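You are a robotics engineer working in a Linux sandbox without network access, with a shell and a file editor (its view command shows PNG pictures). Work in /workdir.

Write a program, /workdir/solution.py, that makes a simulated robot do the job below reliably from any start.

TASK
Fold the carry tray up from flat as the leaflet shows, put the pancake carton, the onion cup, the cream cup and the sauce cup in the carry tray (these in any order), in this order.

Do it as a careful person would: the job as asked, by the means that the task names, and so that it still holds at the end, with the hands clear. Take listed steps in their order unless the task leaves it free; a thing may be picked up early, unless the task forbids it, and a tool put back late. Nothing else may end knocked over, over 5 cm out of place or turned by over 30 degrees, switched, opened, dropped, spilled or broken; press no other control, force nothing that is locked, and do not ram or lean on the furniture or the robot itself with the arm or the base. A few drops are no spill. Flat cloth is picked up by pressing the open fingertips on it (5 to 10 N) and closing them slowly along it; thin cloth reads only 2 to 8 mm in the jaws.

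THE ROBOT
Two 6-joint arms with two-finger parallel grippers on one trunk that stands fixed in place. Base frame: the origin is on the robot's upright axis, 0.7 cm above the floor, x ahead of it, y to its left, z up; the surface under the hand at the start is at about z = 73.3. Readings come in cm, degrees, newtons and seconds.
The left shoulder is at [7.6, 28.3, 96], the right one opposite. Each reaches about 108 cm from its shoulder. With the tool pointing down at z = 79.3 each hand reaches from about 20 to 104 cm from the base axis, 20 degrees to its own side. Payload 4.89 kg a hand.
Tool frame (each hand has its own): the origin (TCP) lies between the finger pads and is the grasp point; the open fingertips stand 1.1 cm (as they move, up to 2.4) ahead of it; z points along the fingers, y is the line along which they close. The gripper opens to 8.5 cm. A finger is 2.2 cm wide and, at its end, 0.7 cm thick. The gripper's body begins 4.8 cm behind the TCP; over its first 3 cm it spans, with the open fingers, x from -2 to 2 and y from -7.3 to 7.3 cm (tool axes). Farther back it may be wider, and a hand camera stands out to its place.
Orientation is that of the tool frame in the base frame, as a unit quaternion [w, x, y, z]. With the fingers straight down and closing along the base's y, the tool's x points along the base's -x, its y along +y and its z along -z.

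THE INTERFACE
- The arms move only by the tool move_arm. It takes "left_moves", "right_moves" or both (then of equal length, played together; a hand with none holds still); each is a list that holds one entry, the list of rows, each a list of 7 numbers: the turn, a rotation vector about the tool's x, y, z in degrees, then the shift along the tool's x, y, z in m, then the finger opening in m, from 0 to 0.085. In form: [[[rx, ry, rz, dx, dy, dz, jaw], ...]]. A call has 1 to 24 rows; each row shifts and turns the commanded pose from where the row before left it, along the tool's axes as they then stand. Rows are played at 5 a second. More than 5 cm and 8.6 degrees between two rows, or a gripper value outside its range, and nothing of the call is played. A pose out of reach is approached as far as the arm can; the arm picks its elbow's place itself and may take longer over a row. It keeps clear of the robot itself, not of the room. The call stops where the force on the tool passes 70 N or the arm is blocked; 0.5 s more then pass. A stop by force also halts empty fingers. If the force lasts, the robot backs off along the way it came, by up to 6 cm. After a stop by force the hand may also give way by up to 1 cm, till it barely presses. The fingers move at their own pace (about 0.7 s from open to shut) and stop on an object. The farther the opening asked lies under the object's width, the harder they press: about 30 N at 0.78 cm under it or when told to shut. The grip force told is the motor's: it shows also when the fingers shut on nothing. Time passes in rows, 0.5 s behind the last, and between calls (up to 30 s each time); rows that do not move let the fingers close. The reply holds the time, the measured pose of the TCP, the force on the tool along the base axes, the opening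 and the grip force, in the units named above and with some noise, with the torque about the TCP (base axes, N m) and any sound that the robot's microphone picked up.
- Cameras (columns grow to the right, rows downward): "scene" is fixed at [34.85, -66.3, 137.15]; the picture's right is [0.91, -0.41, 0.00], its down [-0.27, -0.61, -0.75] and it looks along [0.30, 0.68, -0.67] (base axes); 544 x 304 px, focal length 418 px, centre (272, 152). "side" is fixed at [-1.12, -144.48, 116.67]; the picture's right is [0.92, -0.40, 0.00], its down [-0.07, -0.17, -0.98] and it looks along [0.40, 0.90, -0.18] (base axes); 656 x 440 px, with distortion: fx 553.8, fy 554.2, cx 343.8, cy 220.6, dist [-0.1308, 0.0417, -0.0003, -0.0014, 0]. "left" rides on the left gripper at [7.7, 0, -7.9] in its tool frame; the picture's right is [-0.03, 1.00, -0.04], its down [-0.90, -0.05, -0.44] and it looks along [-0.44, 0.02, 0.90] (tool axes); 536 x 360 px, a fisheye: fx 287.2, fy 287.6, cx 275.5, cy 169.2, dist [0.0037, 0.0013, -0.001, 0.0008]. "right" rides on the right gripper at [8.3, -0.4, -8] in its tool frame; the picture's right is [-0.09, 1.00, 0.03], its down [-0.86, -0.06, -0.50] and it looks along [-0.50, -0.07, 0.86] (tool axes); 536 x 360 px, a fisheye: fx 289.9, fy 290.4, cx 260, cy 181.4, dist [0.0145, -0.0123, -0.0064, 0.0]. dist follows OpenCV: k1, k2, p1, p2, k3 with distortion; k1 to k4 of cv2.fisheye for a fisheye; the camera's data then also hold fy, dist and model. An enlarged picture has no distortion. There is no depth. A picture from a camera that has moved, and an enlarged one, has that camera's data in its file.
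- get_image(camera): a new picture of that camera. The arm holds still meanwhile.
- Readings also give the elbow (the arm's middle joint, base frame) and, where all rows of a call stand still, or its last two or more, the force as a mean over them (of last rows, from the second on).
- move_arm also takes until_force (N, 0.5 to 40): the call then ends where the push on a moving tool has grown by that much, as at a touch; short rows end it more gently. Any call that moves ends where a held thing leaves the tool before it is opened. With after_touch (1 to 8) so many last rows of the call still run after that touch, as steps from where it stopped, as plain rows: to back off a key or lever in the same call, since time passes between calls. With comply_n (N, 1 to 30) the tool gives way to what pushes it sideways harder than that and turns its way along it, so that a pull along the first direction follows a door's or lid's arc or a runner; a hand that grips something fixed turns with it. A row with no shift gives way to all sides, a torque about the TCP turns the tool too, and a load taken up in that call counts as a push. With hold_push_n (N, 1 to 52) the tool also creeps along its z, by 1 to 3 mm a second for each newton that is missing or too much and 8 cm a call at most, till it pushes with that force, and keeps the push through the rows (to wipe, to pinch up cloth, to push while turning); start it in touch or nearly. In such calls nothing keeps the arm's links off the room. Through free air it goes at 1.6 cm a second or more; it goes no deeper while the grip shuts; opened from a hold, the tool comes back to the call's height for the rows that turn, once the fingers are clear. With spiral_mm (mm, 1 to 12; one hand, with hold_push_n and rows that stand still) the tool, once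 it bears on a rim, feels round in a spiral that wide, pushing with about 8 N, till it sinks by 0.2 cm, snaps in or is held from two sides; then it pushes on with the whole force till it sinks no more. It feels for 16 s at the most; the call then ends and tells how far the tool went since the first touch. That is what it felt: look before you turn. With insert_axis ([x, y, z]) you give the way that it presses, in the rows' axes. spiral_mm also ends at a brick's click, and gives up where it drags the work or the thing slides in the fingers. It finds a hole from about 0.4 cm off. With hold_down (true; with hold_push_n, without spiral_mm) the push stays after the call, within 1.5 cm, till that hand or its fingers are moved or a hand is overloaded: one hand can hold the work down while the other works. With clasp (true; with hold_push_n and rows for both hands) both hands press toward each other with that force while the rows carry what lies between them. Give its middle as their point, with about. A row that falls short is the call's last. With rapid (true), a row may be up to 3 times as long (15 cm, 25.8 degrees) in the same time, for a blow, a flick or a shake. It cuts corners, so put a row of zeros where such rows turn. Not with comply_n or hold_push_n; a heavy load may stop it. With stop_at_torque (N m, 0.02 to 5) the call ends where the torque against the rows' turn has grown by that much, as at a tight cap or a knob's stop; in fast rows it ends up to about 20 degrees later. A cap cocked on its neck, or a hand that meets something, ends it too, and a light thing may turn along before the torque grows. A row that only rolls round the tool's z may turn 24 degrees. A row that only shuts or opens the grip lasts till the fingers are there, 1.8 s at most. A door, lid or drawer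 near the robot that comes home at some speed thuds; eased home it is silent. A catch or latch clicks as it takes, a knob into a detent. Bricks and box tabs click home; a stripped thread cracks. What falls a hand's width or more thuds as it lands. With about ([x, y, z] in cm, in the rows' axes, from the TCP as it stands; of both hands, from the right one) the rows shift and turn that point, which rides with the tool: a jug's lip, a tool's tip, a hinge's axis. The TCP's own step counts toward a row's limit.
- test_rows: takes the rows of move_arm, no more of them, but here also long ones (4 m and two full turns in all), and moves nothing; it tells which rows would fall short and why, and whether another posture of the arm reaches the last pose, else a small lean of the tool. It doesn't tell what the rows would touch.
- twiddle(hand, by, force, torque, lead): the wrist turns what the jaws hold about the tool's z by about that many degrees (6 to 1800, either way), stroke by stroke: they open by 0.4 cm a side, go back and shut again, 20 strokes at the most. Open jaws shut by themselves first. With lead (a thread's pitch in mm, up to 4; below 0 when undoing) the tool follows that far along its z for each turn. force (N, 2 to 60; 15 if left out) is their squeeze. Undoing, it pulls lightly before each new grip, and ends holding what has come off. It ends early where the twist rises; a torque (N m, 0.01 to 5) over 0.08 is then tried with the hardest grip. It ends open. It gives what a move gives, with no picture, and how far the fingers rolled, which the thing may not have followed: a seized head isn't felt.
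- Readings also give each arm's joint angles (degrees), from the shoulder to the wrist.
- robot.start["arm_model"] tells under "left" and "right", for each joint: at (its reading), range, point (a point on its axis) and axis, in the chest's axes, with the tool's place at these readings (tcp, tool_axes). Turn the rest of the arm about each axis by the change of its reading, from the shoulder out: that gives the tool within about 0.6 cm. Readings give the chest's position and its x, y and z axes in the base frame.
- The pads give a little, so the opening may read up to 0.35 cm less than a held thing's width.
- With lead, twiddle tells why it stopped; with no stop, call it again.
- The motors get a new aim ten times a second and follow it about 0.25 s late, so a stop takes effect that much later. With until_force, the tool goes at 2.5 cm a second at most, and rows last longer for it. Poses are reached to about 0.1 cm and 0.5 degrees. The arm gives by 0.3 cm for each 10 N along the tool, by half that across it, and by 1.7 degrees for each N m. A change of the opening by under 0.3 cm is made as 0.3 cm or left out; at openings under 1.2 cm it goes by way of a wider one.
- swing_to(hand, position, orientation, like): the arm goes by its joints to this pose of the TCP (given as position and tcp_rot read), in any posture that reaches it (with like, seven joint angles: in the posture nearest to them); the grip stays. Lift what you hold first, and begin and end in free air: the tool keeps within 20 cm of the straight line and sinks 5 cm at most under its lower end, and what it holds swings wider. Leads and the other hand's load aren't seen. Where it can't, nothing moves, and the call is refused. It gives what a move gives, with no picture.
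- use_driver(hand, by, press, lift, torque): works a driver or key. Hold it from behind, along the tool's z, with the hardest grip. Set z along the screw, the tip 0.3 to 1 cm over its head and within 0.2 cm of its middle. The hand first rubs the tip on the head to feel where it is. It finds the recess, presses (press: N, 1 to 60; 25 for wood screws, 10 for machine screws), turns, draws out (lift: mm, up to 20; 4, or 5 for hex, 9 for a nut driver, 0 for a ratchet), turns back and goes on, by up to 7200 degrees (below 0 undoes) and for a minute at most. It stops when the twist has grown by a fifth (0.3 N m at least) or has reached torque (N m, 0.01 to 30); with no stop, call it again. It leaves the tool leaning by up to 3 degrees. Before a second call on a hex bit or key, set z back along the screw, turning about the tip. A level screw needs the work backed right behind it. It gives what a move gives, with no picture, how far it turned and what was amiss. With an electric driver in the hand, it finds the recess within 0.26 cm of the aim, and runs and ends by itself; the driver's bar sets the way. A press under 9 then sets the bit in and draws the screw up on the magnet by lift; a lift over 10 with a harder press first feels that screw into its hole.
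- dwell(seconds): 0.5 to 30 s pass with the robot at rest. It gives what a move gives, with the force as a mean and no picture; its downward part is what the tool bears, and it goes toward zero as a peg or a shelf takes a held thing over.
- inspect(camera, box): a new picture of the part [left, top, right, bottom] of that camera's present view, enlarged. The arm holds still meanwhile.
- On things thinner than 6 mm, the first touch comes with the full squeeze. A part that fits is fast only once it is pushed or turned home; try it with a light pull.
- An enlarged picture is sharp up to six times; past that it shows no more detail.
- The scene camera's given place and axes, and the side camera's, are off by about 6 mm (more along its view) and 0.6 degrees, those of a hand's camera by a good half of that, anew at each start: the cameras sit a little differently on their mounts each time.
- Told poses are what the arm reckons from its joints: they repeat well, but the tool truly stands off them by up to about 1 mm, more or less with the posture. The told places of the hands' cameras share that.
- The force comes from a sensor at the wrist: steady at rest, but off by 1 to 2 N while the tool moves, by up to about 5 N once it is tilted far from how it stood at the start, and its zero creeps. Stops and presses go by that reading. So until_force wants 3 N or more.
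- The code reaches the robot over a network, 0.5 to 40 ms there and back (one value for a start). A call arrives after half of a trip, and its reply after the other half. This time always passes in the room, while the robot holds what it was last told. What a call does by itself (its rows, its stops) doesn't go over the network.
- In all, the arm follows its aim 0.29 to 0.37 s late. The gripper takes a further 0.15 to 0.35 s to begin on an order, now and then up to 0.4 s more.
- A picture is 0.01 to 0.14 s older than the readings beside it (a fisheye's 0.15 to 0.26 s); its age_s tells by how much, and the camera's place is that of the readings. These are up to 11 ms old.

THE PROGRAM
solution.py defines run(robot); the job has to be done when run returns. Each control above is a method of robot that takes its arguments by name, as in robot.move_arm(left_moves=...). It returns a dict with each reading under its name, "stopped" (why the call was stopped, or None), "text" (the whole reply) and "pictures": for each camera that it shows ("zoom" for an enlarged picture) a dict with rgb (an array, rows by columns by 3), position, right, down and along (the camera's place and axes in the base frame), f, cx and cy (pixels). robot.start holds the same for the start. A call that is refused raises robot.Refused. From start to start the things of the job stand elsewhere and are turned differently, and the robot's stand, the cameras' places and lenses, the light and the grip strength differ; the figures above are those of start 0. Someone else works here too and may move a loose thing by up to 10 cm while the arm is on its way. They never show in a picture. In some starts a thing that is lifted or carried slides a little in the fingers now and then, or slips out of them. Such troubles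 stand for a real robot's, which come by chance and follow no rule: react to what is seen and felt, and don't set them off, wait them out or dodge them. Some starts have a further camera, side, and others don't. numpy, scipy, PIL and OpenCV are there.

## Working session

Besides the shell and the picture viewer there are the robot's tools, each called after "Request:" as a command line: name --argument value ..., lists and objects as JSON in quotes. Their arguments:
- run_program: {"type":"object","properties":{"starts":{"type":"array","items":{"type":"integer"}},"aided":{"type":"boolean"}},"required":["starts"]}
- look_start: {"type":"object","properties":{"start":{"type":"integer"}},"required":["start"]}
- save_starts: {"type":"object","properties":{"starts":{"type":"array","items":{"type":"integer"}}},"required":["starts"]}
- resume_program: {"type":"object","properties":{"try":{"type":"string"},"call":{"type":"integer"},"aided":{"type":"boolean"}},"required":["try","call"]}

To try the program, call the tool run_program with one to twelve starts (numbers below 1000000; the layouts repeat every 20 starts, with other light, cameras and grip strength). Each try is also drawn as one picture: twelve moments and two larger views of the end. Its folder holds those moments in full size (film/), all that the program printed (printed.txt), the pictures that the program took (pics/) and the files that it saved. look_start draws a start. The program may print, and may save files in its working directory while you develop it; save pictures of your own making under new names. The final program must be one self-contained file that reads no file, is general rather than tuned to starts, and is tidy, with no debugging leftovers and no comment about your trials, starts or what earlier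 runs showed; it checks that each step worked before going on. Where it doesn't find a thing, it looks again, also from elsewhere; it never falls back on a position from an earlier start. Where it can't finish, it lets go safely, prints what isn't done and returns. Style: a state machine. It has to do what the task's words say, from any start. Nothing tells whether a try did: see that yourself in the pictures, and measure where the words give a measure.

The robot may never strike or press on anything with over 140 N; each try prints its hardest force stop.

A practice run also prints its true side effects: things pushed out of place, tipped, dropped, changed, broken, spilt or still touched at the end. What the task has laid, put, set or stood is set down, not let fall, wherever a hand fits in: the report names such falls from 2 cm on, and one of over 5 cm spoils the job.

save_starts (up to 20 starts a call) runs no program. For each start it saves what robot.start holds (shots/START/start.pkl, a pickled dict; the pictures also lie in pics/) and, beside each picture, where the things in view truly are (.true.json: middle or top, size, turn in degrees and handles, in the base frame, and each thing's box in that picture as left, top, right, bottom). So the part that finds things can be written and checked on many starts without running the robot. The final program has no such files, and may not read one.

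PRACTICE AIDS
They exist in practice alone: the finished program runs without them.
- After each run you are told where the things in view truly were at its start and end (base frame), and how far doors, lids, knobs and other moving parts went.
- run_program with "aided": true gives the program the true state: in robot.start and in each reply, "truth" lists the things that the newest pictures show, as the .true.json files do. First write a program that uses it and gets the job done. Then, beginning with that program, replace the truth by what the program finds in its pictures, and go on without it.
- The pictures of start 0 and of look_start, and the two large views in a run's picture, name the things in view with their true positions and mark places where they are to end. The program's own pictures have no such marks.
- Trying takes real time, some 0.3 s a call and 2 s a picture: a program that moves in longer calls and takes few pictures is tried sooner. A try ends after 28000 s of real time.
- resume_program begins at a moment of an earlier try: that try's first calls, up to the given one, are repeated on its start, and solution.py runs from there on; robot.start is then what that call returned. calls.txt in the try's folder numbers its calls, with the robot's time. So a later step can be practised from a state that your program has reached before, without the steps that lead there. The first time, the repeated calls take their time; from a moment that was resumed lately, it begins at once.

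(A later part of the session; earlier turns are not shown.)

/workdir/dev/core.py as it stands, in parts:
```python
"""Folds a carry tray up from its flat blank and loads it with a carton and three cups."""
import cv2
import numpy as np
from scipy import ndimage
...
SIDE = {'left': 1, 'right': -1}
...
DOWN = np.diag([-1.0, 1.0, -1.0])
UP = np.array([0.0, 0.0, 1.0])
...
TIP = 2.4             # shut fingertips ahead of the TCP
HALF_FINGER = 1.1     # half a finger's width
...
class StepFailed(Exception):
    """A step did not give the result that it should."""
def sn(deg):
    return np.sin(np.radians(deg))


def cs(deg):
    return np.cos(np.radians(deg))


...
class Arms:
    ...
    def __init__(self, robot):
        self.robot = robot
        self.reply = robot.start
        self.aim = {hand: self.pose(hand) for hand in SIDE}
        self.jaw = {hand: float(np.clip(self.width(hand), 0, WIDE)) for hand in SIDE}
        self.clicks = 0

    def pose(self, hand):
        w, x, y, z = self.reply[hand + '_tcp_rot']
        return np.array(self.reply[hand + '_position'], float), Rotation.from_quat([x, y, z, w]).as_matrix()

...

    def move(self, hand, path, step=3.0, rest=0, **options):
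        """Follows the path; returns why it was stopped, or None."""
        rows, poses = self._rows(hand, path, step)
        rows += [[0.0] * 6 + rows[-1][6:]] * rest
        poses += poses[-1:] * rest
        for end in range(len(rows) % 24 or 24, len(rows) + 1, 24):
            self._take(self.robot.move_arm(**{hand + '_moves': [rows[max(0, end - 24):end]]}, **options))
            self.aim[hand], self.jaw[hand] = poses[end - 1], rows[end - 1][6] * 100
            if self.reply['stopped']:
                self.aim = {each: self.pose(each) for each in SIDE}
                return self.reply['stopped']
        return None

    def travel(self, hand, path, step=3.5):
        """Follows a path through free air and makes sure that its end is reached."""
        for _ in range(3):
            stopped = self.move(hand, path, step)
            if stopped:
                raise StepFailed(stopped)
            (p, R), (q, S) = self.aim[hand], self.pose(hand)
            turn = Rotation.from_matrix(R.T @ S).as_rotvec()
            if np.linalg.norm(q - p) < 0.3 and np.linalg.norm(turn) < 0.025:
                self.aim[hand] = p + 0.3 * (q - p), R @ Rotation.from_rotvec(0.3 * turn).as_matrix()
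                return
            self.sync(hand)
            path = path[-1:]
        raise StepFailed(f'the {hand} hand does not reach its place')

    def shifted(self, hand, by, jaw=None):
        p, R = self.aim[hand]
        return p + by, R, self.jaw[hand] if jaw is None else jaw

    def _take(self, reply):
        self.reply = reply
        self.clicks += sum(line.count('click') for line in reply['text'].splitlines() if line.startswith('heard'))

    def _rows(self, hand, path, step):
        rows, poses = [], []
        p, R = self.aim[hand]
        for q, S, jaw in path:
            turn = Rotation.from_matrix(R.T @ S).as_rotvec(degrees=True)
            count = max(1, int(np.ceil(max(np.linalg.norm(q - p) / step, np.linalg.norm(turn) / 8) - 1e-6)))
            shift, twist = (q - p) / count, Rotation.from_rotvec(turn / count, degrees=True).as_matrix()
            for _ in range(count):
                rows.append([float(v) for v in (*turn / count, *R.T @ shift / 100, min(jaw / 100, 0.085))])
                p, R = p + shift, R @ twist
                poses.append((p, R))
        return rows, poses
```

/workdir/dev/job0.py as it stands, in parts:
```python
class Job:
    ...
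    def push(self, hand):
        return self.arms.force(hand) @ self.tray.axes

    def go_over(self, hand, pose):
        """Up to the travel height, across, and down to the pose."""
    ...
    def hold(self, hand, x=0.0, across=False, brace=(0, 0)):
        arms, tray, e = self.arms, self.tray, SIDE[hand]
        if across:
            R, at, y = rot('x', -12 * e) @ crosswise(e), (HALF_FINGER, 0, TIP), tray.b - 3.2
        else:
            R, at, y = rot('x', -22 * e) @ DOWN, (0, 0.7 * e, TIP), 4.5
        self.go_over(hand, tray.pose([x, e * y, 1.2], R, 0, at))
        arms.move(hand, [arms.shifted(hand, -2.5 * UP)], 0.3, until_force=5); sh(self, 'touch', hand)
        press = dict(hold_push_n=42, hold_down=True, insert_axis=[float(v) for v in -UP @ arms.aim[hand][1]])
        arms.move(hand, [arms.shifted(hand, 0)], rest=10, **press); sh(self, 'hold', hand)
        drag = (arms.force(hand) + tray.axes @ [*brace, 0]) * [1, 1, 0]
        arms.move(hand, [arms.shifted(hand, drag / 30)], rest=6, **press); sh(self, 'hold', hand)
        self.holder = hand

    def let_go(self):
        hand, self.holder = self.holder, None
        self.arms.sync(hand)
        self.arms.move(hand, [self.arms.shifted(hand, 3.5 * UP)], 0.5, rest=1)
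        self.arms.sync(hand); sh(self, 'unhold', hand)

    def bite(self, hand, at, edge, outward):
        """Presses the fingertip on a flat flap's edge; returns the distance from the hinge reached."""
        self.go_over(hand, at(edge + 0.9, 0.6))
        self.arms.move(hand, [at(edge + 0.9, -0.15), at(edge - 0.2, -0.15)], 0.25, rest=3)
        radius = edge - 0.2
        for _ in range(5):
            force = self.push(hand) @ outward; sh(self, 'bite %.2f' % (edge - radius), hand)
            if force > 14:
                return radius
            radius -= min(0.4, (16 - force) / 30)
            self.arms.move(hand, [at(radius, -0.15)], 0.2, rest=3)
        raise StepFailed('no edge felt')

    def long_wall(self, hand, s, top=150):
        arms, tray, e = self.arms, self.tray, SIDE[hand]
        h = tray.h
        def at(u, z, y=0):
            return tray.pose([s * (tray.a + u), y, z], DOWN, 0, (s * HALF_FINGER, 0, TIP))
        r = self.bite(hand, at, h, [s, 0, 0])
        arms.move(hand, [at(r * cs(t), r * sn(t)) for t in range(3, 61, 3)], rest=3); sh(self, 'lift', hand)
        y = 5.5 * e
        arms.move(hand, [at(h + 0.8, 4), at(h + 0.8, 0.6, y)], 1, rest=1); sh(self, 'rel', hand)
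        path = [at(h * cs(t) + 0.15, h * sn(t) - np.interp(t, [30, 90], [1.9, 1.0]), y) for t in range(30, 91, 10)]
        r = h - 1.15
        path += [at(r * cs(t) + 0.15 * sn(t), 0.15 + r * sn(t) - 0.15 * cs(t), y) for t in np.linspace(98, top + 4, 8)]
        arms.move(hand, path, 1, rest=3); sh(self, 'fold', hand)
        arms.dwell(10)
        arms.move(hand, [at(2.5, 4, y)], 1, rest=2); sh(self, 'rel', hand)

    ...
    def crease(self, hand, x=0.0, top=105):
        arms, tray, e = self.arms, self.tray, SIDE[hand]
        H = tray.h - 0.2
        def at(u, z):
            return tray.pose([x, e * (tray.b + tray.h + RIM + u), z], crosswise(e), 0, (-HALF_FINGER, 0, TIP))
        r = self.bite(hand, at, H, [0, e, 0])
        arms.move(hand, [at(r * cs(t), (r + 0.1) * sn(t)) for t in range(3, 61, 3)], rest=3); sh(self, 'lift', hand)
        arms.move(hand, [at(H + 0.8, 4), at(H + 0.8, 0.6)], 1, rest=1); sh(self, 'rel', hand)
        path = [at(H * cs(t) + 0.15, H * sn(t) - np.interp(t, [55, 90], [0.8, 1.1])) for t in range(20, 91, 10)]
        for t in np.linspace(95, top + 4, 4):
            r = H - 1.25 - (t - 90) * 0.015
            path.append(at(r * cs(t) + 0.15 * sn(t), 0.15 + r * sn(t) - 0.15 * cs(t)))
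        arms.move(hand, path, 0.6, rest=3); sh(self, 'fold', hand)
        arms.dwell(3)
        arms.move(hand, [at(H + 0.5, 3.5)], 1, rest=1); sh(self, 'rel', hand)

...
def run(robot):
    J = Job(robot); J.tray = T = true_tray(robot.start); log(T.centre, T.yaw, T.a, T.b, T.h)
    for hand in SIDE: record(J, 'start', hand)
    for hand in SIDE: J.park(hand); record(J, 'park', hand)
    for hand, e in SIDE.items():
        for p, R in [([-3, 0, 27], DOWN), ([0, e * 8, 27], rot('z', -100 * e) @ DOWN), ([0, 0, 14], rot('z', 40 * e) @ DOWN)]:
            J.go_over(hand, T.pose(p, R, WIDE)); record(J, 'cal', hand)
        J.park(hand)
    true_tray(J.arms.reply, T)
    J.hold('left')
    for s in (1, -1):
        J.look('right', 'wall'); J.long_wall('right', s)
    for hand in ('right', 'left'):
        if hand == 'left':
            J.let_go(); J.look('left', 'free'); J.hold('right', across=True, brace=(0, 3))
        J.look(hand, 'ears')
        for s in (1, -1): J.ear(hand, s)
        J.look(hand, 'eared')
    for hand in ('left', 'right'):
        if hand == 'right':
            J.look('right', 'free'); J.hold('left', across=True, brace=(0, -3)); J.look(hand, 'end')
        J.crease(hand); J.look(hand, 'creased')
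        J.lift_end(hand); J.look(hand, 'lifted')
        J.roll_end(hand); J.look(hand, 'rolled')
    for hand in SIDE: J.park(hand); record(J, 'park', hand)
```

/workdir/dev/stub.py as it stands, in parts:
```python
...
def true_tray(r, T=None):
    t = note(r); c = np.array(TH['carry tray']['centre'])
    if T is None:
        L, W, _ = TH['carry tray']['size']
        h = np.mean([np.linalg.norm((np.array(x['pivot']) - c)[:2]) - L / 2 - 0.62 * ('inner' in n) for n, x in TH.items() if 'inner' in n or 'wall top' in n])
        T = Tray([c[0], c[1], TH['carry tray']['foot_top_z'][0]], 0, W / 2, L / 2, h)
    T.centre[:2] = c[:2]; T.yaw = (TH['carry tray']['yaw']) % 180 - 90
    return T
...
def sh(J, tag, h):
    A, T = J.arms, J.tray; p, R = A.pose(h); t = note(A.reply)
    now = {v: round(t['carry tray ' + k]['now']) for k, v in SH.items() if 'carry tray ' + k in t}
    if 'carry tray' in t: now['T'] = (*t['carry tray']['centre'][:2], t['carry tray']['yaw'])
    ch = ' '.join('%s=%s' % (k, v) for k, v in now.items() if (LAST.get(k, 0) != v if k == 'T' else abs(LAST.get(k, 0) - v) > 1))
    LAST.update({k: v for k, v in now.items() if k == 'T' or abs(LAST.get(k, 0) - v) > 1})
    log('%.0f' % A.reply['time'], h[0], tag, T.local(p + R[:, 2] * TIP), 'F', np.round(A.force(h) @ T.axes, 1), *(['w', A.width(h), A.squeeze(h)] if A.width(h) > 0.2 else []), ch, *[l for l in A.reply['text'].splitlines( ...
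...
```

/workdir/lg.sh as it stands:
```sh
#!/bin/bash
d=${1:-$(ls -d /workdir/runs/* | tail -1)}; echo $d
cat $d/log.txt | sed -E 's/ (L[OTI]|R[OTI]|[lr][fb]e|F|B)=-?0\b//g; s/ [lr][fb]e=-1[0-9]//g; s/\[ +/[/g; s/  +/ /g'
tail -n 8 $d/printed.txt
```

```bash
cd /workdir && python3 - <<'EOF'
import re
p='dev/core.py'; s=open(p).read()
old=s[s.index("    def move(self, hand, path"):s.index("    def travel(")]
new='''    def move(self, hand, path, step=3.0, rest=0, **options):
        """Follows the path; returns why it was stopped, or None."""
        path = list(path) + list(path[-1:]) * rest
        while path:
            rows, poses = self._rows(hand, path, step)
            count = min(24, len(rows) - rest - 1) if len(rows) > 24 else len(rows)
            self._take(self.robot.move_arm(**{hand + '_moves': [rows[:count]]}, **options))
            self.aim[hand], self.jaw[hand] = poses[count - 1][:2], poses[count - 1][2]
            stopped = self.reply['stopped']
            if stopped:
                self.aim = {each: self.pose(each) for each in SIDE}
                row = re.search(r'row (\\d+).*left the tool', stopped)
                if self.carrying or not row:
                    return stopped
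                # Card that yields in the jaws reads like a lost load: go on from that row.
                count = max(0, int(row.group(1)) - 1)
            path = poses[count:]
        return None

'''
s=s.replace(old,new).replace("poses.append((p, R))","poses.append((p, R, jaw))").replace("        self.clicks = 0\n","        self.clicks = 0\n        self.carrying = False\n").replace("stopped = self.move(hand, path, step)","stopped = self.move(hand, path, step, rest=2)").replace("import cv2\n","import re\n\nimport cv2\n",1)
open(p,'w').write(s)
p='dev/job0.py'; s=open(p).read()
old=s[s.index("        press = dict(hold_push_n=42"):s.index("    def let_go")]
new='''        self.holder = hand
        self.bear_down(0, 10); sh(self, 'hold', hand)
        self.brace(brace)

    def bear_down(self, shift, rest):
        arms, hand = self.arms, self.holder
        axis = [float(v) for v in -UP @ arms.aim[hand][1]]
        arms.move(hand, [arms.shifted(hand, shift)], 0.25, rest, hold_push_n=45, hold_down=True, insert_axis=axis)

    def brace(self, force):
        """Makes the holding hand push the tray sideways with this force."""
        drag = (self.arms.force(self.holder) + self.tray.axes @ [*force, 0]) * [1, 1, 0]
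        self.bear_down(drag / 33, 6); sh(self, 'brace', self.holder)

'''
s=s.replace(old,new)
old=s[s.index("    def bite("):s.index("        y = 5.5 * e")]
new='''    def bite(self, hand, at, edge, outward, target):
        """Presses the fingertip on a flat flap's edge; returns the distance from the hinge reached."""
        self.go_over(hand, at(edge + 0.9, 0.6))
        radius = edge - 0.35
        self.arms.move(hand, [at(edge + 0.9, -0.15), at(radius, -0.15)], 0.25, rest=3)
        for _ in range(5):
            force = self.push(hand) @ outward; sh(self, 'bite %.2f' % (edge - radius), hand)
            if force > target - 2:
                return radius
            radius -= min(0.5, (target - force) / 28)
            self.arms.move(hand, [at(radius, -0.15)], 0.2, rest=3)
        raise StepFailed('no edge felt')

    def long_wall(self, hand, s, top=150):
        arms, tray, e = self.arms, self.tray, SIDE[hand]
        h = tray.h
        def at(u, z, y=0):
            return tray.pose([s * (tray.a + u), y, z], DOWN, 0, (s * HALF_FINGER, 0, TIP))
        for target in (21, 26, 31):
            self.brace((s * target * 0.5, 0))
            r = self.bite(hand, at, h, [s, 0, 0], target); sh(self, 'holder', self.holder)
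            ease = lambda t: np.interp(t, [30, 60], [r, h - 0.6])
            for t0, t1 in [(3, 9), (12, 18), (21, 30), (33, 60)]:
                arms.move(hand, [at(ease(t) * cs(t), ease(t) * sn(t)) for t in range(t0, t1 + 1, 3)], rest=3); sh(self, 'lift', hand)
                if np.linalg.norm(self.push(hand)) < 2.5: break
            else: break
            true_tray(arms.reply, tray)
'''
s=s.replace(old,new).replace("r = self.bite(hand, at, H, [0, e, 0])","r = self.bite(hand, at, H, [0, e, 0], 16)")
s=s.replace("""    for hand in ('right', 'left'):
        if hand == 'left':
""","""    for hand in ('right', 'left'):
        if hand == 'left':
            return
""")
open(p,'w').write(s)
EOF
cat dev/core.py dev/stub.py dev/job0.py > solution.py
```

```text
(no output)
```

Request:
run_program --starts '[0,5,11,12]' --aided true

```text
start 0: the program ran to its end; ended at 226 s after 84 calls; force stops 1, the hardest at 70 N; side effects: carry is still touched; picture: runs/026_start0/film.png
truly, at the start (base frame, cm): carry tray middle [65.0, -1.9, 73.5], turned -67.0 degrees; pancake carton middle [58.3, 34.9, 75.4], turned -18.0 degrees; carry tray inside top [65.4, -1.8, 73.6], turned -67.0 degrees; onion cup middle [68.7, 35.1, 74.9], turned -116.0 degrees; cream cup middle [52.0, -25.2, 74.9], turned -137.0 degrees; sauce cup middle [67.7, -28.5, 74.9], turned -86.0 degrees; carry tray right front ear middle [60.8, -18.3, 73.5], turned to 0.0 degrees (shut 90.0, open 0.0); carry tray right wall top middle [71.2, -16.7, 73.5], turned to 0.0 degrees (shut 90.0, open 0.0); carry tray right outer wall middle [70.0, -14.0, 73.5], turned to 0.0 degrees (shut 90.0, open 0.0); carry tray right inner wall middle [72.3, -19.3, 73.5], turned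 to 0.0 degrees (shut 90.0, open 0.0); carry tray front wall middle [55.5, -5.9, 73.5], turned to 0.0 degrees (shut 90.0, open 0.0); carry tray right back ear middle [79.6, -10.5, 73.5], turned to 0.0 degrees (shut 90.0, open 0.0); carry tray back wall middle [74.5, 2.0, 73.5], turned to 0.0 degrees (shut 90.0, open 0.0); carry tray left inner wall middle [57.8, 15.5, 73.5], turned to 0.0 degrees (shut 90.0, open 0.0); carry tray left back ear middle [69.2, 14.4, 73.5], turned to 0.0 degrees (shut 90.0, open 0.0); carry tray left front ear middle [50.5, 6.6, 73.5], turned to 0.0 degrees (shut 90.0, open 0.0)
truly, at the end (base frame, cm): carry tray middle [65.4, -1.7, 73.5], turned -66.0 degrees; pancake carton middle [58.3, 34.9, 75.4], turned -18.0 degrees; carry tray inside top [65.8, -1.5, 73.6], turned -66.0 degrees; onion cup middle [68.7, 35.1, 74.9], turned -116.0 degrees; cream cup middle [52.0, -25.2, 74.9], turned -137.0 degrees; sauce cup middle [67.7, -28.5, 74.9], turned -86.0 degrees; carry tray left outer wall middle [60.0, 10.2, 73.5], turned to 0.0 degrees (shut 90.0, open 0.0); carry tray front wall middle [58.2, -5.0, 76.1], turned to 83.7 degrees (shut 90.0, open 0.0); carry tray back wall middle [72.7, 1.6, 76.0], turned to 82.2 degrees (shut 90.0, open 0.0); carry tray left wall top middle [58.8, 12.9, 73.5], turned to -0.0 degrees (shut 90.0, open 0.0); carry tray left front ear middle [51.9, 6.9, 75.8], turned to -13.0 degrees (shut 90.0, open 0.0); carry tray left back ear middle [67.6, 14.1, 75.8], turned to -7.9 degrees (shut 90.0, open 0.0); carry tray left inner wall middle [57.6, 15.5, 73.5], turned to -0.0 degrees (shut 90.0, open 0.0); carry tray right front ear middle [65.6, -13.0, 76.3], turned to 84.4 degrees (shut 90.0, open 0.0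); carry tray right back ear middle [73.9, -9.2, 76.4], turned to 84.5 degrees (shut 90.0, open 0.0); carry tray right outer wall middle [70.8, -13.6, 73.5], turned to -0.0 degrees (shut 90.0, open 0.0)
truly, parts that move: carry tray right front ear turns from 90 (shut) to 0 (open) degrees: 0 at the start, -27.9 to 143.7 on the way, 84.4 at the end; carry tray right wall top turns from 90 (shut) to 0 (open) degrees: 0 at the start, 0 to 0.1 on the way, 0.1 at the end; carry tray right outer wall turns from 90 (shut) to 0 (open) degrees: 0 at the start, 0 to 0.2 on the way, -0 at the end; carry tray right inner wall turns from 90 (shut) to 0 (open) degrees: 0 at the start, 0 to 0 on the way, -0 at the end; carry tray front wall turns from 90 (shut) to 0 (open) degrees: 0 at the start, 0 to 146.6 on the way, 83.7 at the end; carry tray right back ear turns from 90 (shut) to 0 (open) degrees: 0 at the start, -20.6 to 143.9 on the way, 84.5 at the end; carry tray back wall turns from 90 (shut) to 0 (open) degrees: 0 at the start, 0 to 143.6 on the way, 82.2 at the end; carry tray left inner wall turns from 90 (shut) to 0 (open) degrees: 0 at the start, 0 to 0 on the way, -0 at the end

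start 5: the program crashed; ended at 174 s after 73 calls; force stops 1, the hardest at 70 N; side effects: carry is still touched; carry front is still touched; picture: runs/026_start5/film.png
truly, at the start (base frame, cm): carry tray middle [59.7, -20.3, 74.4], turned -126.0 degrees; pancake carton middle [65.8, 16.9, 76.2], turned -23.0 degrees; carry tray inside top [60.0, -20.6, 74.5], turned -126.0 degrees; onion cup middle [80.4, 10.4, 75.9], turned -68.0 degrees; cream cup middle [44.7, -48.5, 75.9], turned -75.0 degrees; sauce cup middle [61.7, -51.7, 75.9], turned -113.0 degrees; carry tray left front ear middle [59.5, -3.1, 74.4], turned to 0.0 degrees (shut 90.0, open 0.0); carry tray right back ear middle [59.8, -37.6, 74.4], turned to 0.0 degrees (shut 90.0, open 0.0); carry tray right inner wall middle [48.3, -35.9, 74.4], turned to 0.0 degrees (shut 90.0, open 0.0); carry tray left wall top middle [69.3, -7.1, 74.4], turned to 0.0 degrees (shut 90.0, open 0.0); carry tray left inner wall middle [71.0, -4.8, 74.4], turned to 0.0 degrees (shut 90.0, open 0.0); carry tray left outer wall middle [67.6, -9.5, 74.4], turned to 0.0 degrees (shut 90.0, open 0.0); carry tray front wall middle [51.2, -14.2, 74.4], turned to 0.0 degrees (shut 90.0, open 0.0); carry tray right wall top middle [50.0, -33.5, 74.4], turned to 0.0 degrees (shut 90.0, open 0.0); carry tray right outer wall middle [51.8, -31.1, 74.4], turned to 0.0 degrees (shut 90.0, open 0.0); carry tray left back ear middle [76.2, -15.2, 74.4], turned to 0.0 degrees (shut 90.0, open 0.0)
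truly, at the end (base frame, cm): carry tray middle [60.7, -20.7, 74.4], turned -123.0 degrees; pancake carton middle [65.8, 16.9, 76.2], turned -23.0 degrees; carry tray inside top [61.0, -20.9, 74.5], turned -123.0 degrees; onion cup middle [80.4, 10.4, 75.9], turned -68.0 degrees; cream cup middle [44.7, -48.5, 75.9], turned -75.0 degrees; sauce cup middle [61.7, -51.7, 75.9], turned -113.0 degrees; carry tray front wall middle [51.9, -14.9, 74.4], turned to -0.0 degrees (shut 90.0, open 0.0); carry tray left outer wall middle [68.0, -9.5, 74.4], turned to 0.1 degrees (shut 90.0, open 0.0); carry tray back wall middle [67.3, -25.0, 77.0], turned to 86.9 degrees (shut 90.0, open 0.0); carry tray left wall top middle [69.6, -7.0, 74.4], turned to 0.0 degrees (shut 90.0, open 0.0); carry tray left back ear middle [75.5, -13.9, 76.9], turned to -13.0 degrees (shut 90.0, open 0.0); carry tray left front ear middle [59.6, -3.4, 74.4], turned to 0.1 degrees (shut 90.0, open 0.0); carry tray left inner wall middle [71.2, -4.6, 74.4], turned to -0.0 degrees (shut 90.0, open 0.0); carry tray right front ear middle [44.4, -26.6, 74.4], turned to 0.0 degrees (shut 90.0, open 0.0); carry tray right outer wall middle [53.3, -31.9, 74.4], turned to 0.2 degrees (shut 90.0, open 0.0); carry tray right back ear middle [60.4, -37.0, 76.9], turned to -13.0 degrees (shut 90.0, open 0.0)
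truly, parts that move: carry tray left front ear turns from 90 (shut) to 0 (open) degrees: 0 at the start, 0 to 0.1 on the way, 0.1 at the end; carry tray right back ear turns from 90 (shut) to 0 (open) degrees: 0 at the start, -27.9 to 0 on the way, -13 at the end; carry tray right inner wall turns from 90 (shut) to 0 (open) degrees: 0 at the start, 0 to 0 on the way, 0 at the end; carry tray left wall top turns from 90 (shut) to 0 (open) degrees: 0 at the start, 0 to 0 on the way, 0 at the end; carry tray left inner wall turns from 90 (shut) to 0 (open) degrees: 0 at the start, 0 to 0 on the way, -0 at the end; carry tray left outer wall turns from 90 (shut) to 0 (open) degrees: 0 at the start, 0 to 0.1 on the way, 0.1 at the end; carry tray front wall turns from 90 (shut) to 0 (open) degrees: 0 at the start, 0 to 12.8 on the way, -0 at the end; carry tray right wall top turns from 90 (shut) to 0 (open) degrees: 0 at the start, 0 to 0 on the way, -0 at the end
Traceback (most recent call last):
  File "solution.py", line 357, in run
    J.look('right', 'wall'); J.long_wall('right', s)
                             ~~~~~~~~~~~^^^^^^^^^^^^
  File "solution.py", line 256, in long_wall
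    r = self.bite(hand, at, h, [s, 0, 0], target); sh(self, 'holder', self.holder)
  File "solution.py", line 247, in bite
    raise StepFailed('no edge felt')
<run_path>.StepFailed: no edge felt

start 11: the program ran to its end; ended at 216 s after 80 calls; force stops 0; side effects: carry is still touched; picture: runs/026_start11/film.png
truly, at the start (base frame, cm): carry tray middle [66.3, -2.6, 74.1], turned -43.0 degrees; pancake carton middle [59.1, 29.6, 75.9], turned 158.0 degrees; carry tray inside top [66.6, -2.3, 74.2], turned -43.0 degrees; onion cup middle [69.0, 29.3, 75.5], turned -58.0 degrees; cream cup middle [64.2, -29.4, 75.5], turned -129.0 degrees; sauce cup middle [80.6, -29.8, 75.5], turned -76.0 degrees; carry tray right front ear middle [69.2, -18.6, 74.1], turned to 0.0 degrees (shut 90.0, open 0.0); carry tray left back ear middle [63.4, 13.4, 74.1], turned to 0.0 degrees (shut 90.0, open 0.0); carry tray left inner wall middle [52.7, 10.0, 74.1], turned to 0.0 degrees (shut 90.0, open 0.0); carry tray left wall top middle [54.8, 8.0, 74.1], turned to 0.0 degrees (shut 90.0, open 0.0); carry tray front wall middle [59.5, -9.9, 74.1], turned to 0.0 degrees (shut 90.0, open 0.0); carry tray left outer wall middle [57.0, 6.0, 74.1], turned to 0.0 degrees (shut 90.0, open 0.0); carry tray right outer wall middle [75.6, -11.2, 74.1], turned to 0.0 degrees (shut 90.0, open 0.0); carry tray right wall top middle [77.8, -13.2, 74.1], turned to 0.0 degrees (shut 90.0, open 0.0); carry tray right inner wall middle [80.0, -15.1, 74.1], turned to 0.0 degrees (shut 90.0, open 0.0); carry tray left front ear middle [50.1, -1.1, 74.1], turned to 0.0 degrees (shut 90.0, open 0.0)
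truly, at the end (base frame, cm): carry tray middle [66.3, -2.5, 74.1], turned -42.0 degrees; pancake carton middle [59.1, 29.6, 75.9], turned 158.0 degrees; carry tray inside top [66.5, -2.2, 74.2], turned -42.0 degrees; onion cup middle [69.0, 29.3, 75.5], turned -58.0 degrees; cream cup middle [64.2, -29.4, 75.5], turned -129.0 degrees; sauce cup middle [80.6, -29.8, 75.5], turned -76.0 degrees; carry tray left outer wall middle [56.9, 6.0, 74.1], turned to 0.1 degrees (shut 90.0, open 0.0); carry tray front wall middle [61.2, -8.1, 76.7], turned to 84.3 degrees (shut 90.0, open 0.0); carry tray back wall middle [71.4, 3.2, 76.7], turned to 83.1 degrees (shut 90.0, open 0.0); carry tray left wall top middle [54.7, 8.0, 74.1], turned to -0.0 degrees (shut 90.0, open 0.0); carry tray left front ear middle [51.1, 0.0, 76.5], turned to -13.9 degrees (shut 90.0, open 0.0); carry tray left back ear middle [62.4, 12.4, 76.5], turned to -12.5 degrees (shut 90.0, open 0.0); carry tray left inner wall middle [52.6, 10.0, 74.1], turned to -0.0 degrees (shut 90.0, open 0.0); carry tray right back ear middle [76.6, -5.9, 76.9], turned to 85.5 degrees (shut 90.0, open 0.0); carry tray right front ear middle [70.8, -12.5, 76.9], turned to 82.7 degrees (shut 90.0, open 0.0); carry tray right outer wall middle [75.6, -11.0, 74.1], turned to -0.0 degrees (shut 90.0, open 0.0)
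truly, parts that move: carry tray right front ear turns from 90 (shut) to 0 (open) degrees: 0 at the start, -29.8 to 141 on the way, 82.7 at the end; carry tray left back ear turns from 90 (shut) to 0 (open) degrees: 0 at the start, -27.5 to 0 on the way, -12.5 at the end; carry tray left inner wall turns from 90 (shut) to 0 (open) degrees: 0 at the start, 0 to 0 on the way, -0 at the end; carry tray left wall top turns from 90 (shut) to 0 (open) degrees: 0 at the start, 0 to 0 on the way, -0 at the end; carry tray front wall turns from 90 (shut) to 0 (open) degrees: 0 at the start, 0 to 147.2 on the way, 84.3 at the end; carry tray left outer wall turns from 90 (shut) to 0 (open) degrees: 0 at the start, 0 to 0.1 on the way, 0.1 at the end; carry tray right outer wall turns from 90 (shut) to 0 (open) degrees: 0 at the start, 0 to 0.2 on the way, -0 at the end; carry tray right wall top turns from 90 (shut) to 0 (open) degrees: 0 at the start, 0 to 0.2 on the way, 0.2 at the end

start 12: the program ran to its end; ended at 181 s after 65 calls; force stops 0; side effects: carry is still touched; picture: runs/026_start12/film.png
truly, at the start (base frame, cm): carry tray middle [50.1, 13.6, 73.9], turned -90.0 degrees; pancake carton middle [43.5, 41.6, 75.8], turned 140.0 degrees; carry tray inside top [50.4, 13.6, 74.0], turned -90.0 degrees; onion cup middle [57.9, 49.1, 75.5], turned -68.0 degrees; cream cup middle [58.2, -21.1, 75.5], turned -75.0 degrees; sauce cup middle [72.5, -10.8, 75.5], turned -82.0 degrees; carry tray left inner wall middle [50.1, 30.7, 73.9], turned to 0.0 degrees (shut 90.0, open 0.0); carry tray right inner wall middle [50.1, -3.6, 73.9], turned to 0.0 degrees (shut 90.0, open 0.0); carry tray right wall top middle [50.1, -0.8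, 73.9], turned to 0.0 degrees (shut 90.0, open 0.0); carry tray right back ear middle [59.3, 2.0, 73.9], turned to 0.0 degrees (shut 90.0, open 0.0); carry tray left wall top middle [50.1, 27.9, 73.9], turned to 0.0 degrees (shut 90.0, open 0.0); carry tray right outer wall middle [50.1, 2.1, 73.9], turned to 0.0 degrees (shut 90.0, open 0.0); carry tray left outer wall middle [50.1, 25.0, 73.9], turned to 0.0 degrees (shut 90.0, open 0.0); carry tray left back ear middle [59.2, 25.2, 73.9], turned to 0.0 degrees (shut 90.0, open 0.0); carry tray left front ear middle [40.9, 25.2, 73.9], turned to 0.0 degrees (shut 90.0, open 0.0); carry tray right front ear middle [41.0, 1.9, 73.9], turned to 0.0 degrees (shut 90.0, open 0.0)
truly, at the end (base frame, cm): carry tray middle [50.0, 13.6, 73.9], turned -90.0 degrees; pancake carton middle [43.5, 41.6, 75.8], turned 140.0 degrees; carry tray inside top [50.3, 13.6, 74.0], turned -90.0 degrees; onion cup middle [57.9, 49.1, 75.5], turned -68.0 degrees; cream cup middle [58.2, -21.1, 75.5], turned -75.0 degrees; sauce cup middle [72.5, -10.8, 75.5], turned -82.0 degrees; carry tray left outer wall middle [50.0, 25.1, 73.9], turned to 0.0 degrees (shut 90.0, open 0.0); carry tray front wall middle [43.0, 13.6, 76.4], turned to 84.3 degrees (shut 90.0, open 0.0); carry tray back wall middle [57.0, 13.6, 76.4], turned to 82.9 degrees (shut 90.0, open 0.0); carry tray left wall top middle [50.0, 28.0, 73.9], turned to -0.0 degrees (shut 90.0, open 0.0); carry tray left front ear middle [42.2, 25.1, 76.2], turned to -15.7 degrees (shut 90.0, open 0.0); carry tray left back ear middle [57.7, 25.2, 76.2], turned to -12.1 degrees (shut 90.0, open 0.0); carry tray left inner wall middle [50.0, 30.8, 73.9], turned to -0.0 degrees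 (shut 90.0, open 0.0); carry tray right back ear middle [54.0, 4.8, 76.6], turned to 85.3 degrees (shut 90.0, open 0.0); carry tray right front ear middle [46.0, 4.7, 76.6], turned to 83.7 degrees (shut 90.0, open 0.0); carry tray right outer wall middle [50.0, 2.2, 73.9], turned to -0.0 degrees (shut 90.0, open 0.0)
truly, parts that move: carry tray left inner wall turns from 90 (shut) to 0 (open) degrees: 0 at the start, 0 to 0 on the way, -0 at the end; carry tray right inner wall turns from 90 (shut) to 0 (open) degrees: 0 at the start, 0 to 0 on the way, -0 at the end; carry tray right wall top turns from 90 (shut) to 0 (open) degrees: 0 at the start, 0 to 0.1 on the way, 0.1 at the end; carry tray right back ear turns from 90 (shut) to 0 (open) degrees: 0 at the start, -27.1 to 145.1 on the way, 85.3 at the end; carry tray left wall top turns from 90 (shut) to 0 (open) degrees: 0 at the start, 0 to 0 on the way, -0 at the end; carry tray right outer wall turns from 90 (shut) to 0 (open) degrees: 0 at the start, 0 to 0.1 on the way, -0 at the end; carry tray left outer wall turns from 90 (shut) to 0 (open) degrees: 0 at the start, 0 to 0 on the way, 0 at the end; carry tray left back ear turns from 90 (shut) to 0 (open) degrees: 0 at the start, -27.1 to 0 on the way, -12.1 at the end
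```

```bash
cd /workdir; for d in $(ls -d runs/* | tail -4); do ./lg.sh $d | grep -v "look\|touch" | cut -c1-160; done
```

```text
runs/026_start0
[65. -1.9 73.3] 23.0 7.65 10.4 5.250791707336671
45 l hold [0.02 3.85 0.22] F [-8.6 7.1 37. ] 
47 l brace [0.03 3.85 0.22] F [-2.3 2.7 44.3] 
54 l brace [0.03 3.85 0.22] F [-9. -0. 44.9] T=(65.1, -1.9, -67.0) 
61 r bite 0.35 [13.97 -0.03 -0.01] F [9.2 -0.5 2.1] 
63 r bite 0.77 [13.79 -0.11 0.11] F [17.8 0.8 0.8] T=(64.8, -1.9, -68.0) 
64 r bite 0.88 [13.78 -0.1 0.11] F [18.6 -0.5 0.9] 
66 r bite 0.97 [13.77 -0.11 0.12] F [20.5 1. 0.5] 
66 l holder [-0.02 3.98 0.23] F [-11.8 4.4 45.8] 
68 r lift [13.69 -0.11 0.9 ] F [21.1 -1.2 -0.9] B=10 
69 r lift [13.5 -0.11 1.55] F [20.7 -1.4 -0.5] B=17 
71 r lift [13.13 -0.09 2.5 ] F [19.6 -0.9 4.2] B=29 
75 r lift [11.43 -0.05 4.42] F [10.8 0. 6.6] B=57 
78 r rel [14.8 -5.59 0.62] F [0.8 0.1 0.4] B=26 
83 r fold [5.4 -5.51 2.67] F [6.4 1.8 11.9] B=142 T=(64.8, -2.0, -68.0) 
96 r rel [11.23 -5.51 3.89] F [0.1 0.1 0.4] B=85 lbe=-8 rbe=-8 
102 l brace [0.16 3.98 0.23] F [5.5 -1.2 44.2] 
110 r bite 0.35 [-13.91 0.06 0. ] F [-10.1 1.6 7.5] 
111 r bite 0.74 [-13.91 0.06 0.01] F [-20.8 -0.6 10. ] T=(64.8, -1.9, -68.0) 
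111 l holder [0.16 3.99 0.24] F [6.2 -1.6 42.9] 
113 r lift [-13.88 0.03 0.36] F [-18.8 1.1 -1. ] F=4 
115 r lift [-13.79 0.02 0.97] F [-19.7 -0.7 -1.3] F=10 T=(64.9, -1.9, -68.0) 
116 r lift [-13.62 0.02 1.28] F [0.8 0.1 0.1] T=(65.0, -1.8, -68.0) stopped in row 4 (left hand): the force on the tool passed its limit a
119 l brace [-0.01 3.88 0.22] F [1.7 6.4 42.2] T=(65.0, -1.9, -68.0) 
126 r bite 0.35 [-13.98 -0.01 0.02] F [-10. 0.3 4.1] 
128 r bite 0.85 [-13.97 -0.01 0.03] F [-23.8 -2.2 8.2] T=(65.1, -1.9, -68.0) 
130 r bite 0.93 [-13.78 -0.09 0.01] F [-21.9 -1.9 7.8] T=(65.2, -1.8, -67.0) 
132 r bite 1.08 [-13.78 -0.09 0.02] F [-24.1 -2.2 8.6] 
132 l holder [0.04 3.96 0.15] F [3.8 6.5 44.6] w 0.24 17.6 
134 r lift [-13.65 -0.12 0.47] F [-18.8 -2.9 -0.7] F=5 T=(65.3, -1.7, -67.0) 
136 r lift [-13.51 -0.11 1.06] F [-21.5 -3.1 -0.5] F=12 
138 r lift [-12.35 -0.06 2.14] F [-0.3 0.6 0. ] F=2 T=(65.4, -1.7, -66.0) 
142 l brace [-0.12 4.02 0.21] F [13.8 0.5 45.4] 
149 r bite 0.35 [-13.94 -0.03 -0.01] F [-11.2 0.8 4.9] 
152 r bite 0.85 [-13.93 -0.02 0. ] F [-24.3 -0.6 9. ] 
154 r bite 1.09 [-13.93 -0.03 0. ] F [-28.3 -0.9 10. ] 
156 r bite 1.19 [-13.92 -0.02 0.03] F [-32.6 -1.1 11.2] 
156 l holder [-0.2 4.05 0.22] F [13.9 0.1 43.7] 
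158 r lift [-13.76 -0.1 0.42] F [-26.9 -3. 0.8] F=6 T=(65.5, -1.6, -66.0) 
160 r lift [-13.65 -0.12 1.05] F [-28. -4.3 1.3] F=13 T=(65.6, -1.6, -66.0) 
162 r lift [-13.33 -0.12 1.99] F [-30.1 -4.3 6. ] F=24 
165 r lift [-11.32 -0.12 4.32] F [-10.8 -2.4 9.1] F=60 
168 r rel [-14.78 -5.54 0.64] F [0.5 0.7 1.2] F=28 
173 r fold [-5.31 -5.5 2.53] F [-11.1 0.9 12.9] F=145 lfe=-23 rfe=-23 
186 r rel [-11.22 -5.59 3.99] F [0.6 0.1 0.3] F=87 
198 r ear [4.38 -7.71 1.6 ] F [-0.2 -0.9 0.4] rbe=144 T=(65.5, -1.7, -66.0) 
206 r rel [5.56 -13.6 1.63] F [0.5 1.1 0. ] B=82 rbe=85 T=(65.4, -1.7, -66.0) 
214 r ear [-4.33 -7.64 1.59] F [1.3 -0.6 0.3] rfe=144 
222 r rel [-5.51 -13.53 1.6 ] F [1.2 0. -0.1] F=84 rfe=84 
runs/026_start11
[66.3 -2.6 73.9] 47.0 7.35 10.0 5.296212695222924
46 l hold [0.03 3.83 0.36] F [-2.2 11. 36.3] 
48 l brace [0.04 3.83 0.36] F [-1.4 4. 44.3] 
55 l brace [0.04 3.83 0.36] F [-8.7 1.6 44.7] 
63 r bite 0.35 [13.74 0.02 0.02] F [10.5 0.3 1.7] 
65 r bite 0.73 [13.73 0.01 0.1 ] F [20.7 -0.9 0.2] 
65 l holder [0.06 3.83 0.36] F [-9.1 1.5 44.3] 
66 r lift [13.63 0. 0.93] F [20.5 -0.8 -0.2] B=10 
68 r lift [13.44 0. 1.69] F [21.2 -1.3 1. ] B=19 
70 r lift [12.45 0.01 2.27] F [0.2 0.2 0.2] B=6 
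72 l brace [0.05 3.83 0.36] F [-11.2 -0.8 45.1] 
78 r bite 0.35 [13.71 0. 0.02] F [8.4 0.4 1.5] 
80 r bite 0.85 [13.64 0. 0.27] F [21.8 -0.8 1.4] B=8 
82 r bite 1.00 [13.62 -0.01 0.27] F [26.5 -1.5 2. ] 
82 l holder [0.07 3.83 0.36] F [-11.8 -1. 44. ] 
84 r lift [13.45 -0.02 1.12] F [24.4 -1.6 3.6] B=18 
86 r lift [13.21 -0.03 1.76] F [20.6 -1. 3.4] B=25 
88 r lift [12.74 -0.01 2.58] F [17.1 -0.4 5.4] B=36 
91 r lift [10.94 -0.05 4.2 ] F [5.9 -2.3 1.2] B=63 
94 r rel [14.48 -5.53 0.61] F [-0.3 0.3 0.7] B=30 
99 r fold [5.18 -5.5 2.69] F [11.3 0.1 9.4] B=144 lbe=-20 rbe=-20 
112 r rel [10.88 -5.47 4.01] F [0.2 -0.3 0.4] B=87 
119 l brace [0.1 3.85 0.36] F [3.6 0.7 44.5] 
126 r bite 0.35 [-13.66 0.01 0.01] F [-10.5 1.1 8.9] 
128 r bite 0.72 [-13.66 0.01 0.02] F [-21.2 1.9 11.8] 
128 l holder [0.11 3.84 0.36] F [4.4 0.1 43.5] 
130 r lift [-13.65 -0.02 0.41] F [-17.4 0.2 -0.4] F=4 
131 r lift [-13.52 -0.04 1.06] F [-17.7 -0.1 -0.7] F=12 T=(66.3, -2.5, -43.0) 
133 r lift [-12.36 -0.04 2.25] F [0.1 0.3 0.1] T=(66.4, -2.4, -43.0) 
136 l brace [-0.04 3.83 0.36] F [11. -0.4 45. ] 
141 r bite 0.35 [-13.73 0. 0.02] F [-12.2 0.9 7.3] T=(66.4, -2.4, -42.0) 
143 r bite 0.84 [-13.73 0.01 0.03] F [-23.3 1.3 10.9] 
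144 r bite 0.94 [-13.71 -0.01 0.03] F [-26.5 1.5 11.6] 
144 l holder [-0.05 3.83 0.36] F [12. -0.8 44.9] 
146 r lift [-13.62 -0.04 0.4 ] F [-24.7 -0. 0.5] F=4 
148 r lift [-13.51 -0.05 1.11] F [-26. -1.5 0.8] F=12 T=(66.5, -2.4, -42.0) 
150 r lift [-13.21 -0.05 2.04] F [-27.4 -1.2 5. ] F=23 
154 r lift [-11.11 -0.03 4.57] F [-13.5 1.4 13.3] F=60 
157 r rel [-14.59 -5.53 0.55] F [0.5 0.1 0.3] F=28 
162 r fold [-5.05 -5.46 2.5 ] F [-11.9 3.8 13. ] F=146 lfe=-25 rfe=-25 
175 r rel [-11. -5.52 3.88] F [0.2 -0.1 0.2] F=87 
187 r ear [4.04 -7.26 1.55] F [-0.1 -0.4 0.5] B=84 rbe=145 T=(66.3, -2.4, -42.0) 
196 r rel [5.23 -13.14 1.53] F [0.3 0.3 0.8] rbe=86 T=(66.3, -2.5, -42.0) 
203 r ear [-4.01 -7.21 1.57] F [0.6 -0.6 0.2] rfe=141 
211 r rel [-5.22 -13.14 1.55] F [0.9 0. 0.2] F=84 rfe=83 
runs/026_start12
[50.1 13.6 73.7] 0.0 6.75 8.9 5.115
44 l hold [0.01 3.84 0.34] F [-8.8 0.5 38.3] 
47 l brace [0. 3.85 0.33] F [-2. 0.6 44.5] 
53 l brace [0. 3.84 0.34] F [-10. 0.1 45.4] 
61 r bite 0.35 [12.89 0.04 -0.03] F [8.5 0.9 1.5] 
63 r bite 0.80 [12.88 0.02 0. ] F [17.8 2.2 0.5] 
65 r bite 0.91 [12.85 -0.01 0.07] F [20.4 2. 0.3] 
65 l holder [0.01 3.84 0.34] F [-10.6 0.2 44.9] 
66 r lift [12.7 -0.06 0.8 ] F [21. 1.8 -1. ] B=9 T=(50.0, 13.6, -90.0) 
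68 r lift [12.54 -0.06 1.49] F [18.9 0.5 -0.9] B=17 
70 r lift [12.21 -0.07 2.39] F [17.1 -0.5 2.6] B=28 
74 r lift [10.48 -0.04 4.31] F [10.2 -1.9 6.7] B=58 
77 r rel [13.73 -5.48 0.53] F [0.9 0.2 -0.1] B=26 
82 r fold [4.64 -5.5 2.53] F [8.4 -1.5 11.1] B=144 T=(50.0, 13.6, -91.0) 
94 r rel [10.33 -5.52 3.92] F [0.1 0.3 -0. ] B=86 
101 l brace [0.05 3.86 0.34] F [6.9 -1.7 44.1] 
109 r bite 0.35 [-12.88 0.03 -0.03] F [-7.9 -1.4 5.4] 
110 r bite 0.82 [-12.88 0.02 -0.02] F [-19. -0.4 7.3] 
110 l holder [0.04 3.87 0.34] F [7.6 -1.7 44.6] 
112 r lift [-12.81 -0.01 0.41] F [-19.8 1.9 -0.4] F=5 T=(50.0, 13.6, -90.0) 
114 r lift [-12.68 -0.02 1.06] F [-19. 0.6 -0.8] F=12 T=(50.1, 13.6, -90.0) 
116 r lift [-12.38 -0.03 2.06] F [-23.3 0.1 3.2] F=24 
120 r lift [-10.53 -0.02 4.27] F [-13.6 -2.5 12.2] F=57 
122 r rel [-13.77 -5.55 0.44] F [0.2 -0.1 -0.2] F=26 
127 r fold [-4.66 -5.54 2.32] F [-11.9 -2.2 13.2] F=146 lfe=-25 rfe=-25 
140 r rel [-10.35 -5.58 3.82] F [0.1 0. -0.4] F=88 
153 r ear [3.45 -6.22 1.51] F [-1. -1.2 0.8] B=84 rbe=145 T=(50.0, 13.6, -90.0) 
161 r rel [4.63 -12.12 1.51] F [-0.1 -0.2 -0.5] rbe=85 
168 r ear [-3.36 -6.2 1.54] F [0.7 -1.1 1.4] F=86 rfe=142 
177 r rel [-4.62 -12.11 1.52] F [0. -0.3 -0.5] F=84 rfe=84 
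runs/026_start5
[59.7 -20.3 74.2] -36.0 7.8 10.7 5.321075107969799
45 l hold [0. 3.9 0.33] F [-13.1 -0.7 36.9] 
47 l brace [0.01 3.9 0.33] F [-2.7 -0.1 44.2] 
54 l brace [0.01 3.89 0.33] F [-11.5 -0.1 45.4] 
61 r bite 0.35 [14.15 0.05 0.02] F [7.9 1.1 1.8] 
63 r bite 0.82 [14.14 0.05 0.04] F [19. 0.2 0.2] 
65 r bite 0.89 [14.13 0.03 0.06] F [21.5 -0.2 0.1] 
65 l holder [0.02 3.89 0.33] F [-10.3 -0.6 46.7] 
66 r lift [14.06 0.03 0.88] F [19.9 -0.3 -1.2] B=9 
68 r lift [13.9 0.05 1.58] F [20.8 -0.5 -0.4] B=17 
70 r lift [13.48 0.04 2.62] F [18.4 -1.2 3.2] B=28 
73 r lift [11.29 0.05 4.18] F [0.1 -0.1 -0.3] B=9 
75 l brace [0.01 3.89 0.33] F [-14.8 0.7 45.4] 
81 r bite 0.35 [14.09 -0.02 0.05] F [7.9 0.1 2.5] 
83 r bite 0.85 [14.04 -0.02 0.14] F [18.7 0.4 1.9] 
85 r bite 1.11 [14.03 -0.01 0.23] F [25.7 -1.6 3.6] B=11 
85 l holder [0.03 3.89 0.33] F [-15.6 0.7 45.8] 
86 r lift [13.83 -0.02 1.01] F [22.1 -1.3 3.4] B=20 
88 r lift [13.57 -0.03 1.69] F [18.8 -0.6 3.2] B=28 
90 r lift [13.1 -0.02 2.43] F [15.1 -0.6 3.4] B=37 
93 r lift [11.31 -0.01 4.03] F [4.3 -0.3 -2.3] B=64 
96 r rel [15.03 -5.5 0.64] F [-0.2 0.2 -0.1] B=30 
102 r fold [5.56 -5.52 2.68] F [9.6 -1.7 12. ] B=145 lbe=-22 rbe=-22 
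114 r rel [11.38 -5.53 3.97] F [-0.1 -0.1 0.2] B=87 
121 l brace [0.08 3.88 0.32] F [10.4 -0.9 44.1] 
128 r bite 0.35 [-14.14 0.07 0.03] F [-8.2 -0.8 6. ] 
130 r bite 0.81 [-14.13 0.07 0.04] F [-20.4 -0.6 7.7] 
130 l holder [0.06 3.89 0.33] F [11.6 -0.7 43.2] 
132 r lift [-14.09 0.06 0.53] F [-21.1 2.8 -1. ] F=5 
134 r lift [-13.98 0.01 1.19] F [-20. 2.5 -1.2] F=13 
136 r lift [-12.81 0.02 2.24] F [-0.2 -0.4 -0.3] T=(59.8, -20.4, -126.0) 
138 l brace [-0.12 3.95 0.33] F [11.1 -0.7 44.5] 
144 r bite 0.35 [-14.21 0.05 0.03] F [-9.2 -1.7 6.5] 
145 r bite 0.85 [-14.2 0.05 0.04] F [-22.8 0.3 8.2] 
147 r bite 0.96 [-14.2 0.04 0.04] F [-25.9 1.3 8.4] 
147 l holder [-0.13 3.96 0.33] F [12.1 -0.8 44.3] 
149 r lift [-14.07 -0.05 0.5 ] F [-24.2 0.8 -0.6] F=5 T=(59.9, -20.4, -125.0) 
150 r lift [-13.93 -0.05 1.12] F [-23.9 0.5 -0.5] F=12 
152 r lift [-13.79 -0.09 1.27] F [-0.3 -0.3 0. ] T=(60.0, -20.4, -125.0) stopped in row 3 (left hand): the force on the tool passed its limit a
155 l brace [-0.16 4.02 0.31] F [-2. 0.5 43.2] T=(60.0, -20.5, -125.0) 
162 r bite 0.35 [-14.12 0.01 0.05] F [-7.1 -1.1 5.5] 
165 r bite 0.85 [-14.09 0. 0.06] F [-20.8 -0.8 7.8] 
167 r bite 1.21 [-13.74 -0.09 0.05] F [-23.1 -2.6 8.5] T=(60.4, -20.6, -124.0) 
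169 r bite 1.50 [-13.64 -0.12 0.04] F [-25.8 -1.8 9. ] T=(60.5, -20.6, -124.0) 
172 r bite 1.68 [-13.47 -0.16 0.05] F [-26.1 -4. 9.9] T=(60.6, -20.7, -123.0) 
  File "solution.py", line 357, in run
                             ~~~~~~~~~~~^^^^^^^^^^^^
  File "solution.py", line 256, in long_wall
    r = self.bite(hand, at, h, [s, 0, 0], target); sh(self, 'holder', self.holder)
  File "solution.py", line 247, in bite
    raise StepFailed('no edge felt')
<run_path>.StepFailed: no edge felt
```

```bash
cd /workdir && python3 - <<'EOF'
p='dev/job0.py'; s=open(p).read()
old=s[s.index("    def bite("):s.index("        y = 5.5 * e")]
new='''    def bite(self, hand, at, edge, outward, target):
        """Presses the fingertip on a flat flap's edge; returns the distance from the hinge reached."""
        self.go_over(hand, at(edge + 0.9, 0.6))
        radius, z = edge - 0.35, -0.15
        self.arms.move(hand, [at(edge + 0.9, z), at(radius, z)], 0.25, rest=3)
        for _ in range(4):
            force = self.push(hand); sh(self, 'bite %.2f %.2f' % (edge - radius, z), hand)
            z += np.clip((force[2] - 4) / 25, -0.15, 0.1)
            more = (target - force @ outward) / 27
            if force @ outward > 6.5:
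                return radius - more, z
            radius -= 0.2
            self.arms.move(hand, [at(radius, z)], 0.2, rest=3)
        raise StepFailed('no edge felt')

    def long_wall(self, hand, s, top=150):
        arms, tray, e = self.arms, self.tray, SIDE[hand]
        h = tray.h
        def at(u, z, y=-1.0 * e):
            return tray.pose([s * (tray.a + u), y, z], DOWN, 0, (s * HALF_FINGER, 0, TIP))
        for target in (20, 22, 25):
            self.brace((s * 11, 0))
            r, z = self.bite(hand, at, h, [s, 0, 0], target)
            ease = lambda t: np.interp(t, [24, 48], [r, r + 0.15])
            arms.move(hand, [at(r, z)] * 2 + [at(ease(t) * cs(t), ease(t) * sn(t)) for t in range(8, 57, 8)], rest=1); sh(self, 'lift', hand); sh(self, 'holder', self.holder)
            if np.linalg.norm(self.push(hand)) > 2.5: break
            true_tray(arms.reply, tray)
'''
s=s.replace(old,new).replace("""        r = self.bite(hand, at, H, [0, e, 0], 16)
        arms.move(hand, [at(r * cs(t), (r + 0.1) * sn(t)) for t in range(3, 61, 3)], rest=3)""","""        r, z = self.bite(hand, at, H, [0, e, 0], 15)
        arms.move(hand, [at(r, z)] * 2 + [at(r * cs(t), (r + 0.1) * sn(t)) for t in range(6, 61, 6)], rest=1)""")
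s=s.replace("""            return
            J.let_go()""","""            J.let_go()""").replace("hold_push_n=45","hold_push_n=48")
s=s.replace("        arms.move(hand, [at(h + 0.8, 4), at(h + 0.8, 0.6, y)], 1, rest=1); sh(self, 'rel', hand)\n","        arms.move(hand, [at(h + 0.8, 4), at(h + 0.8, 0.6, y)], 1, rest=1); sh(self, 'rel', hand)\n        self.brace((s * 5, 0))\n")
open(p,'w').write(s)
EOF
cat dev/core.py dev/stub.py dev/job0.py > solution.py
```

```text
(no output)
```

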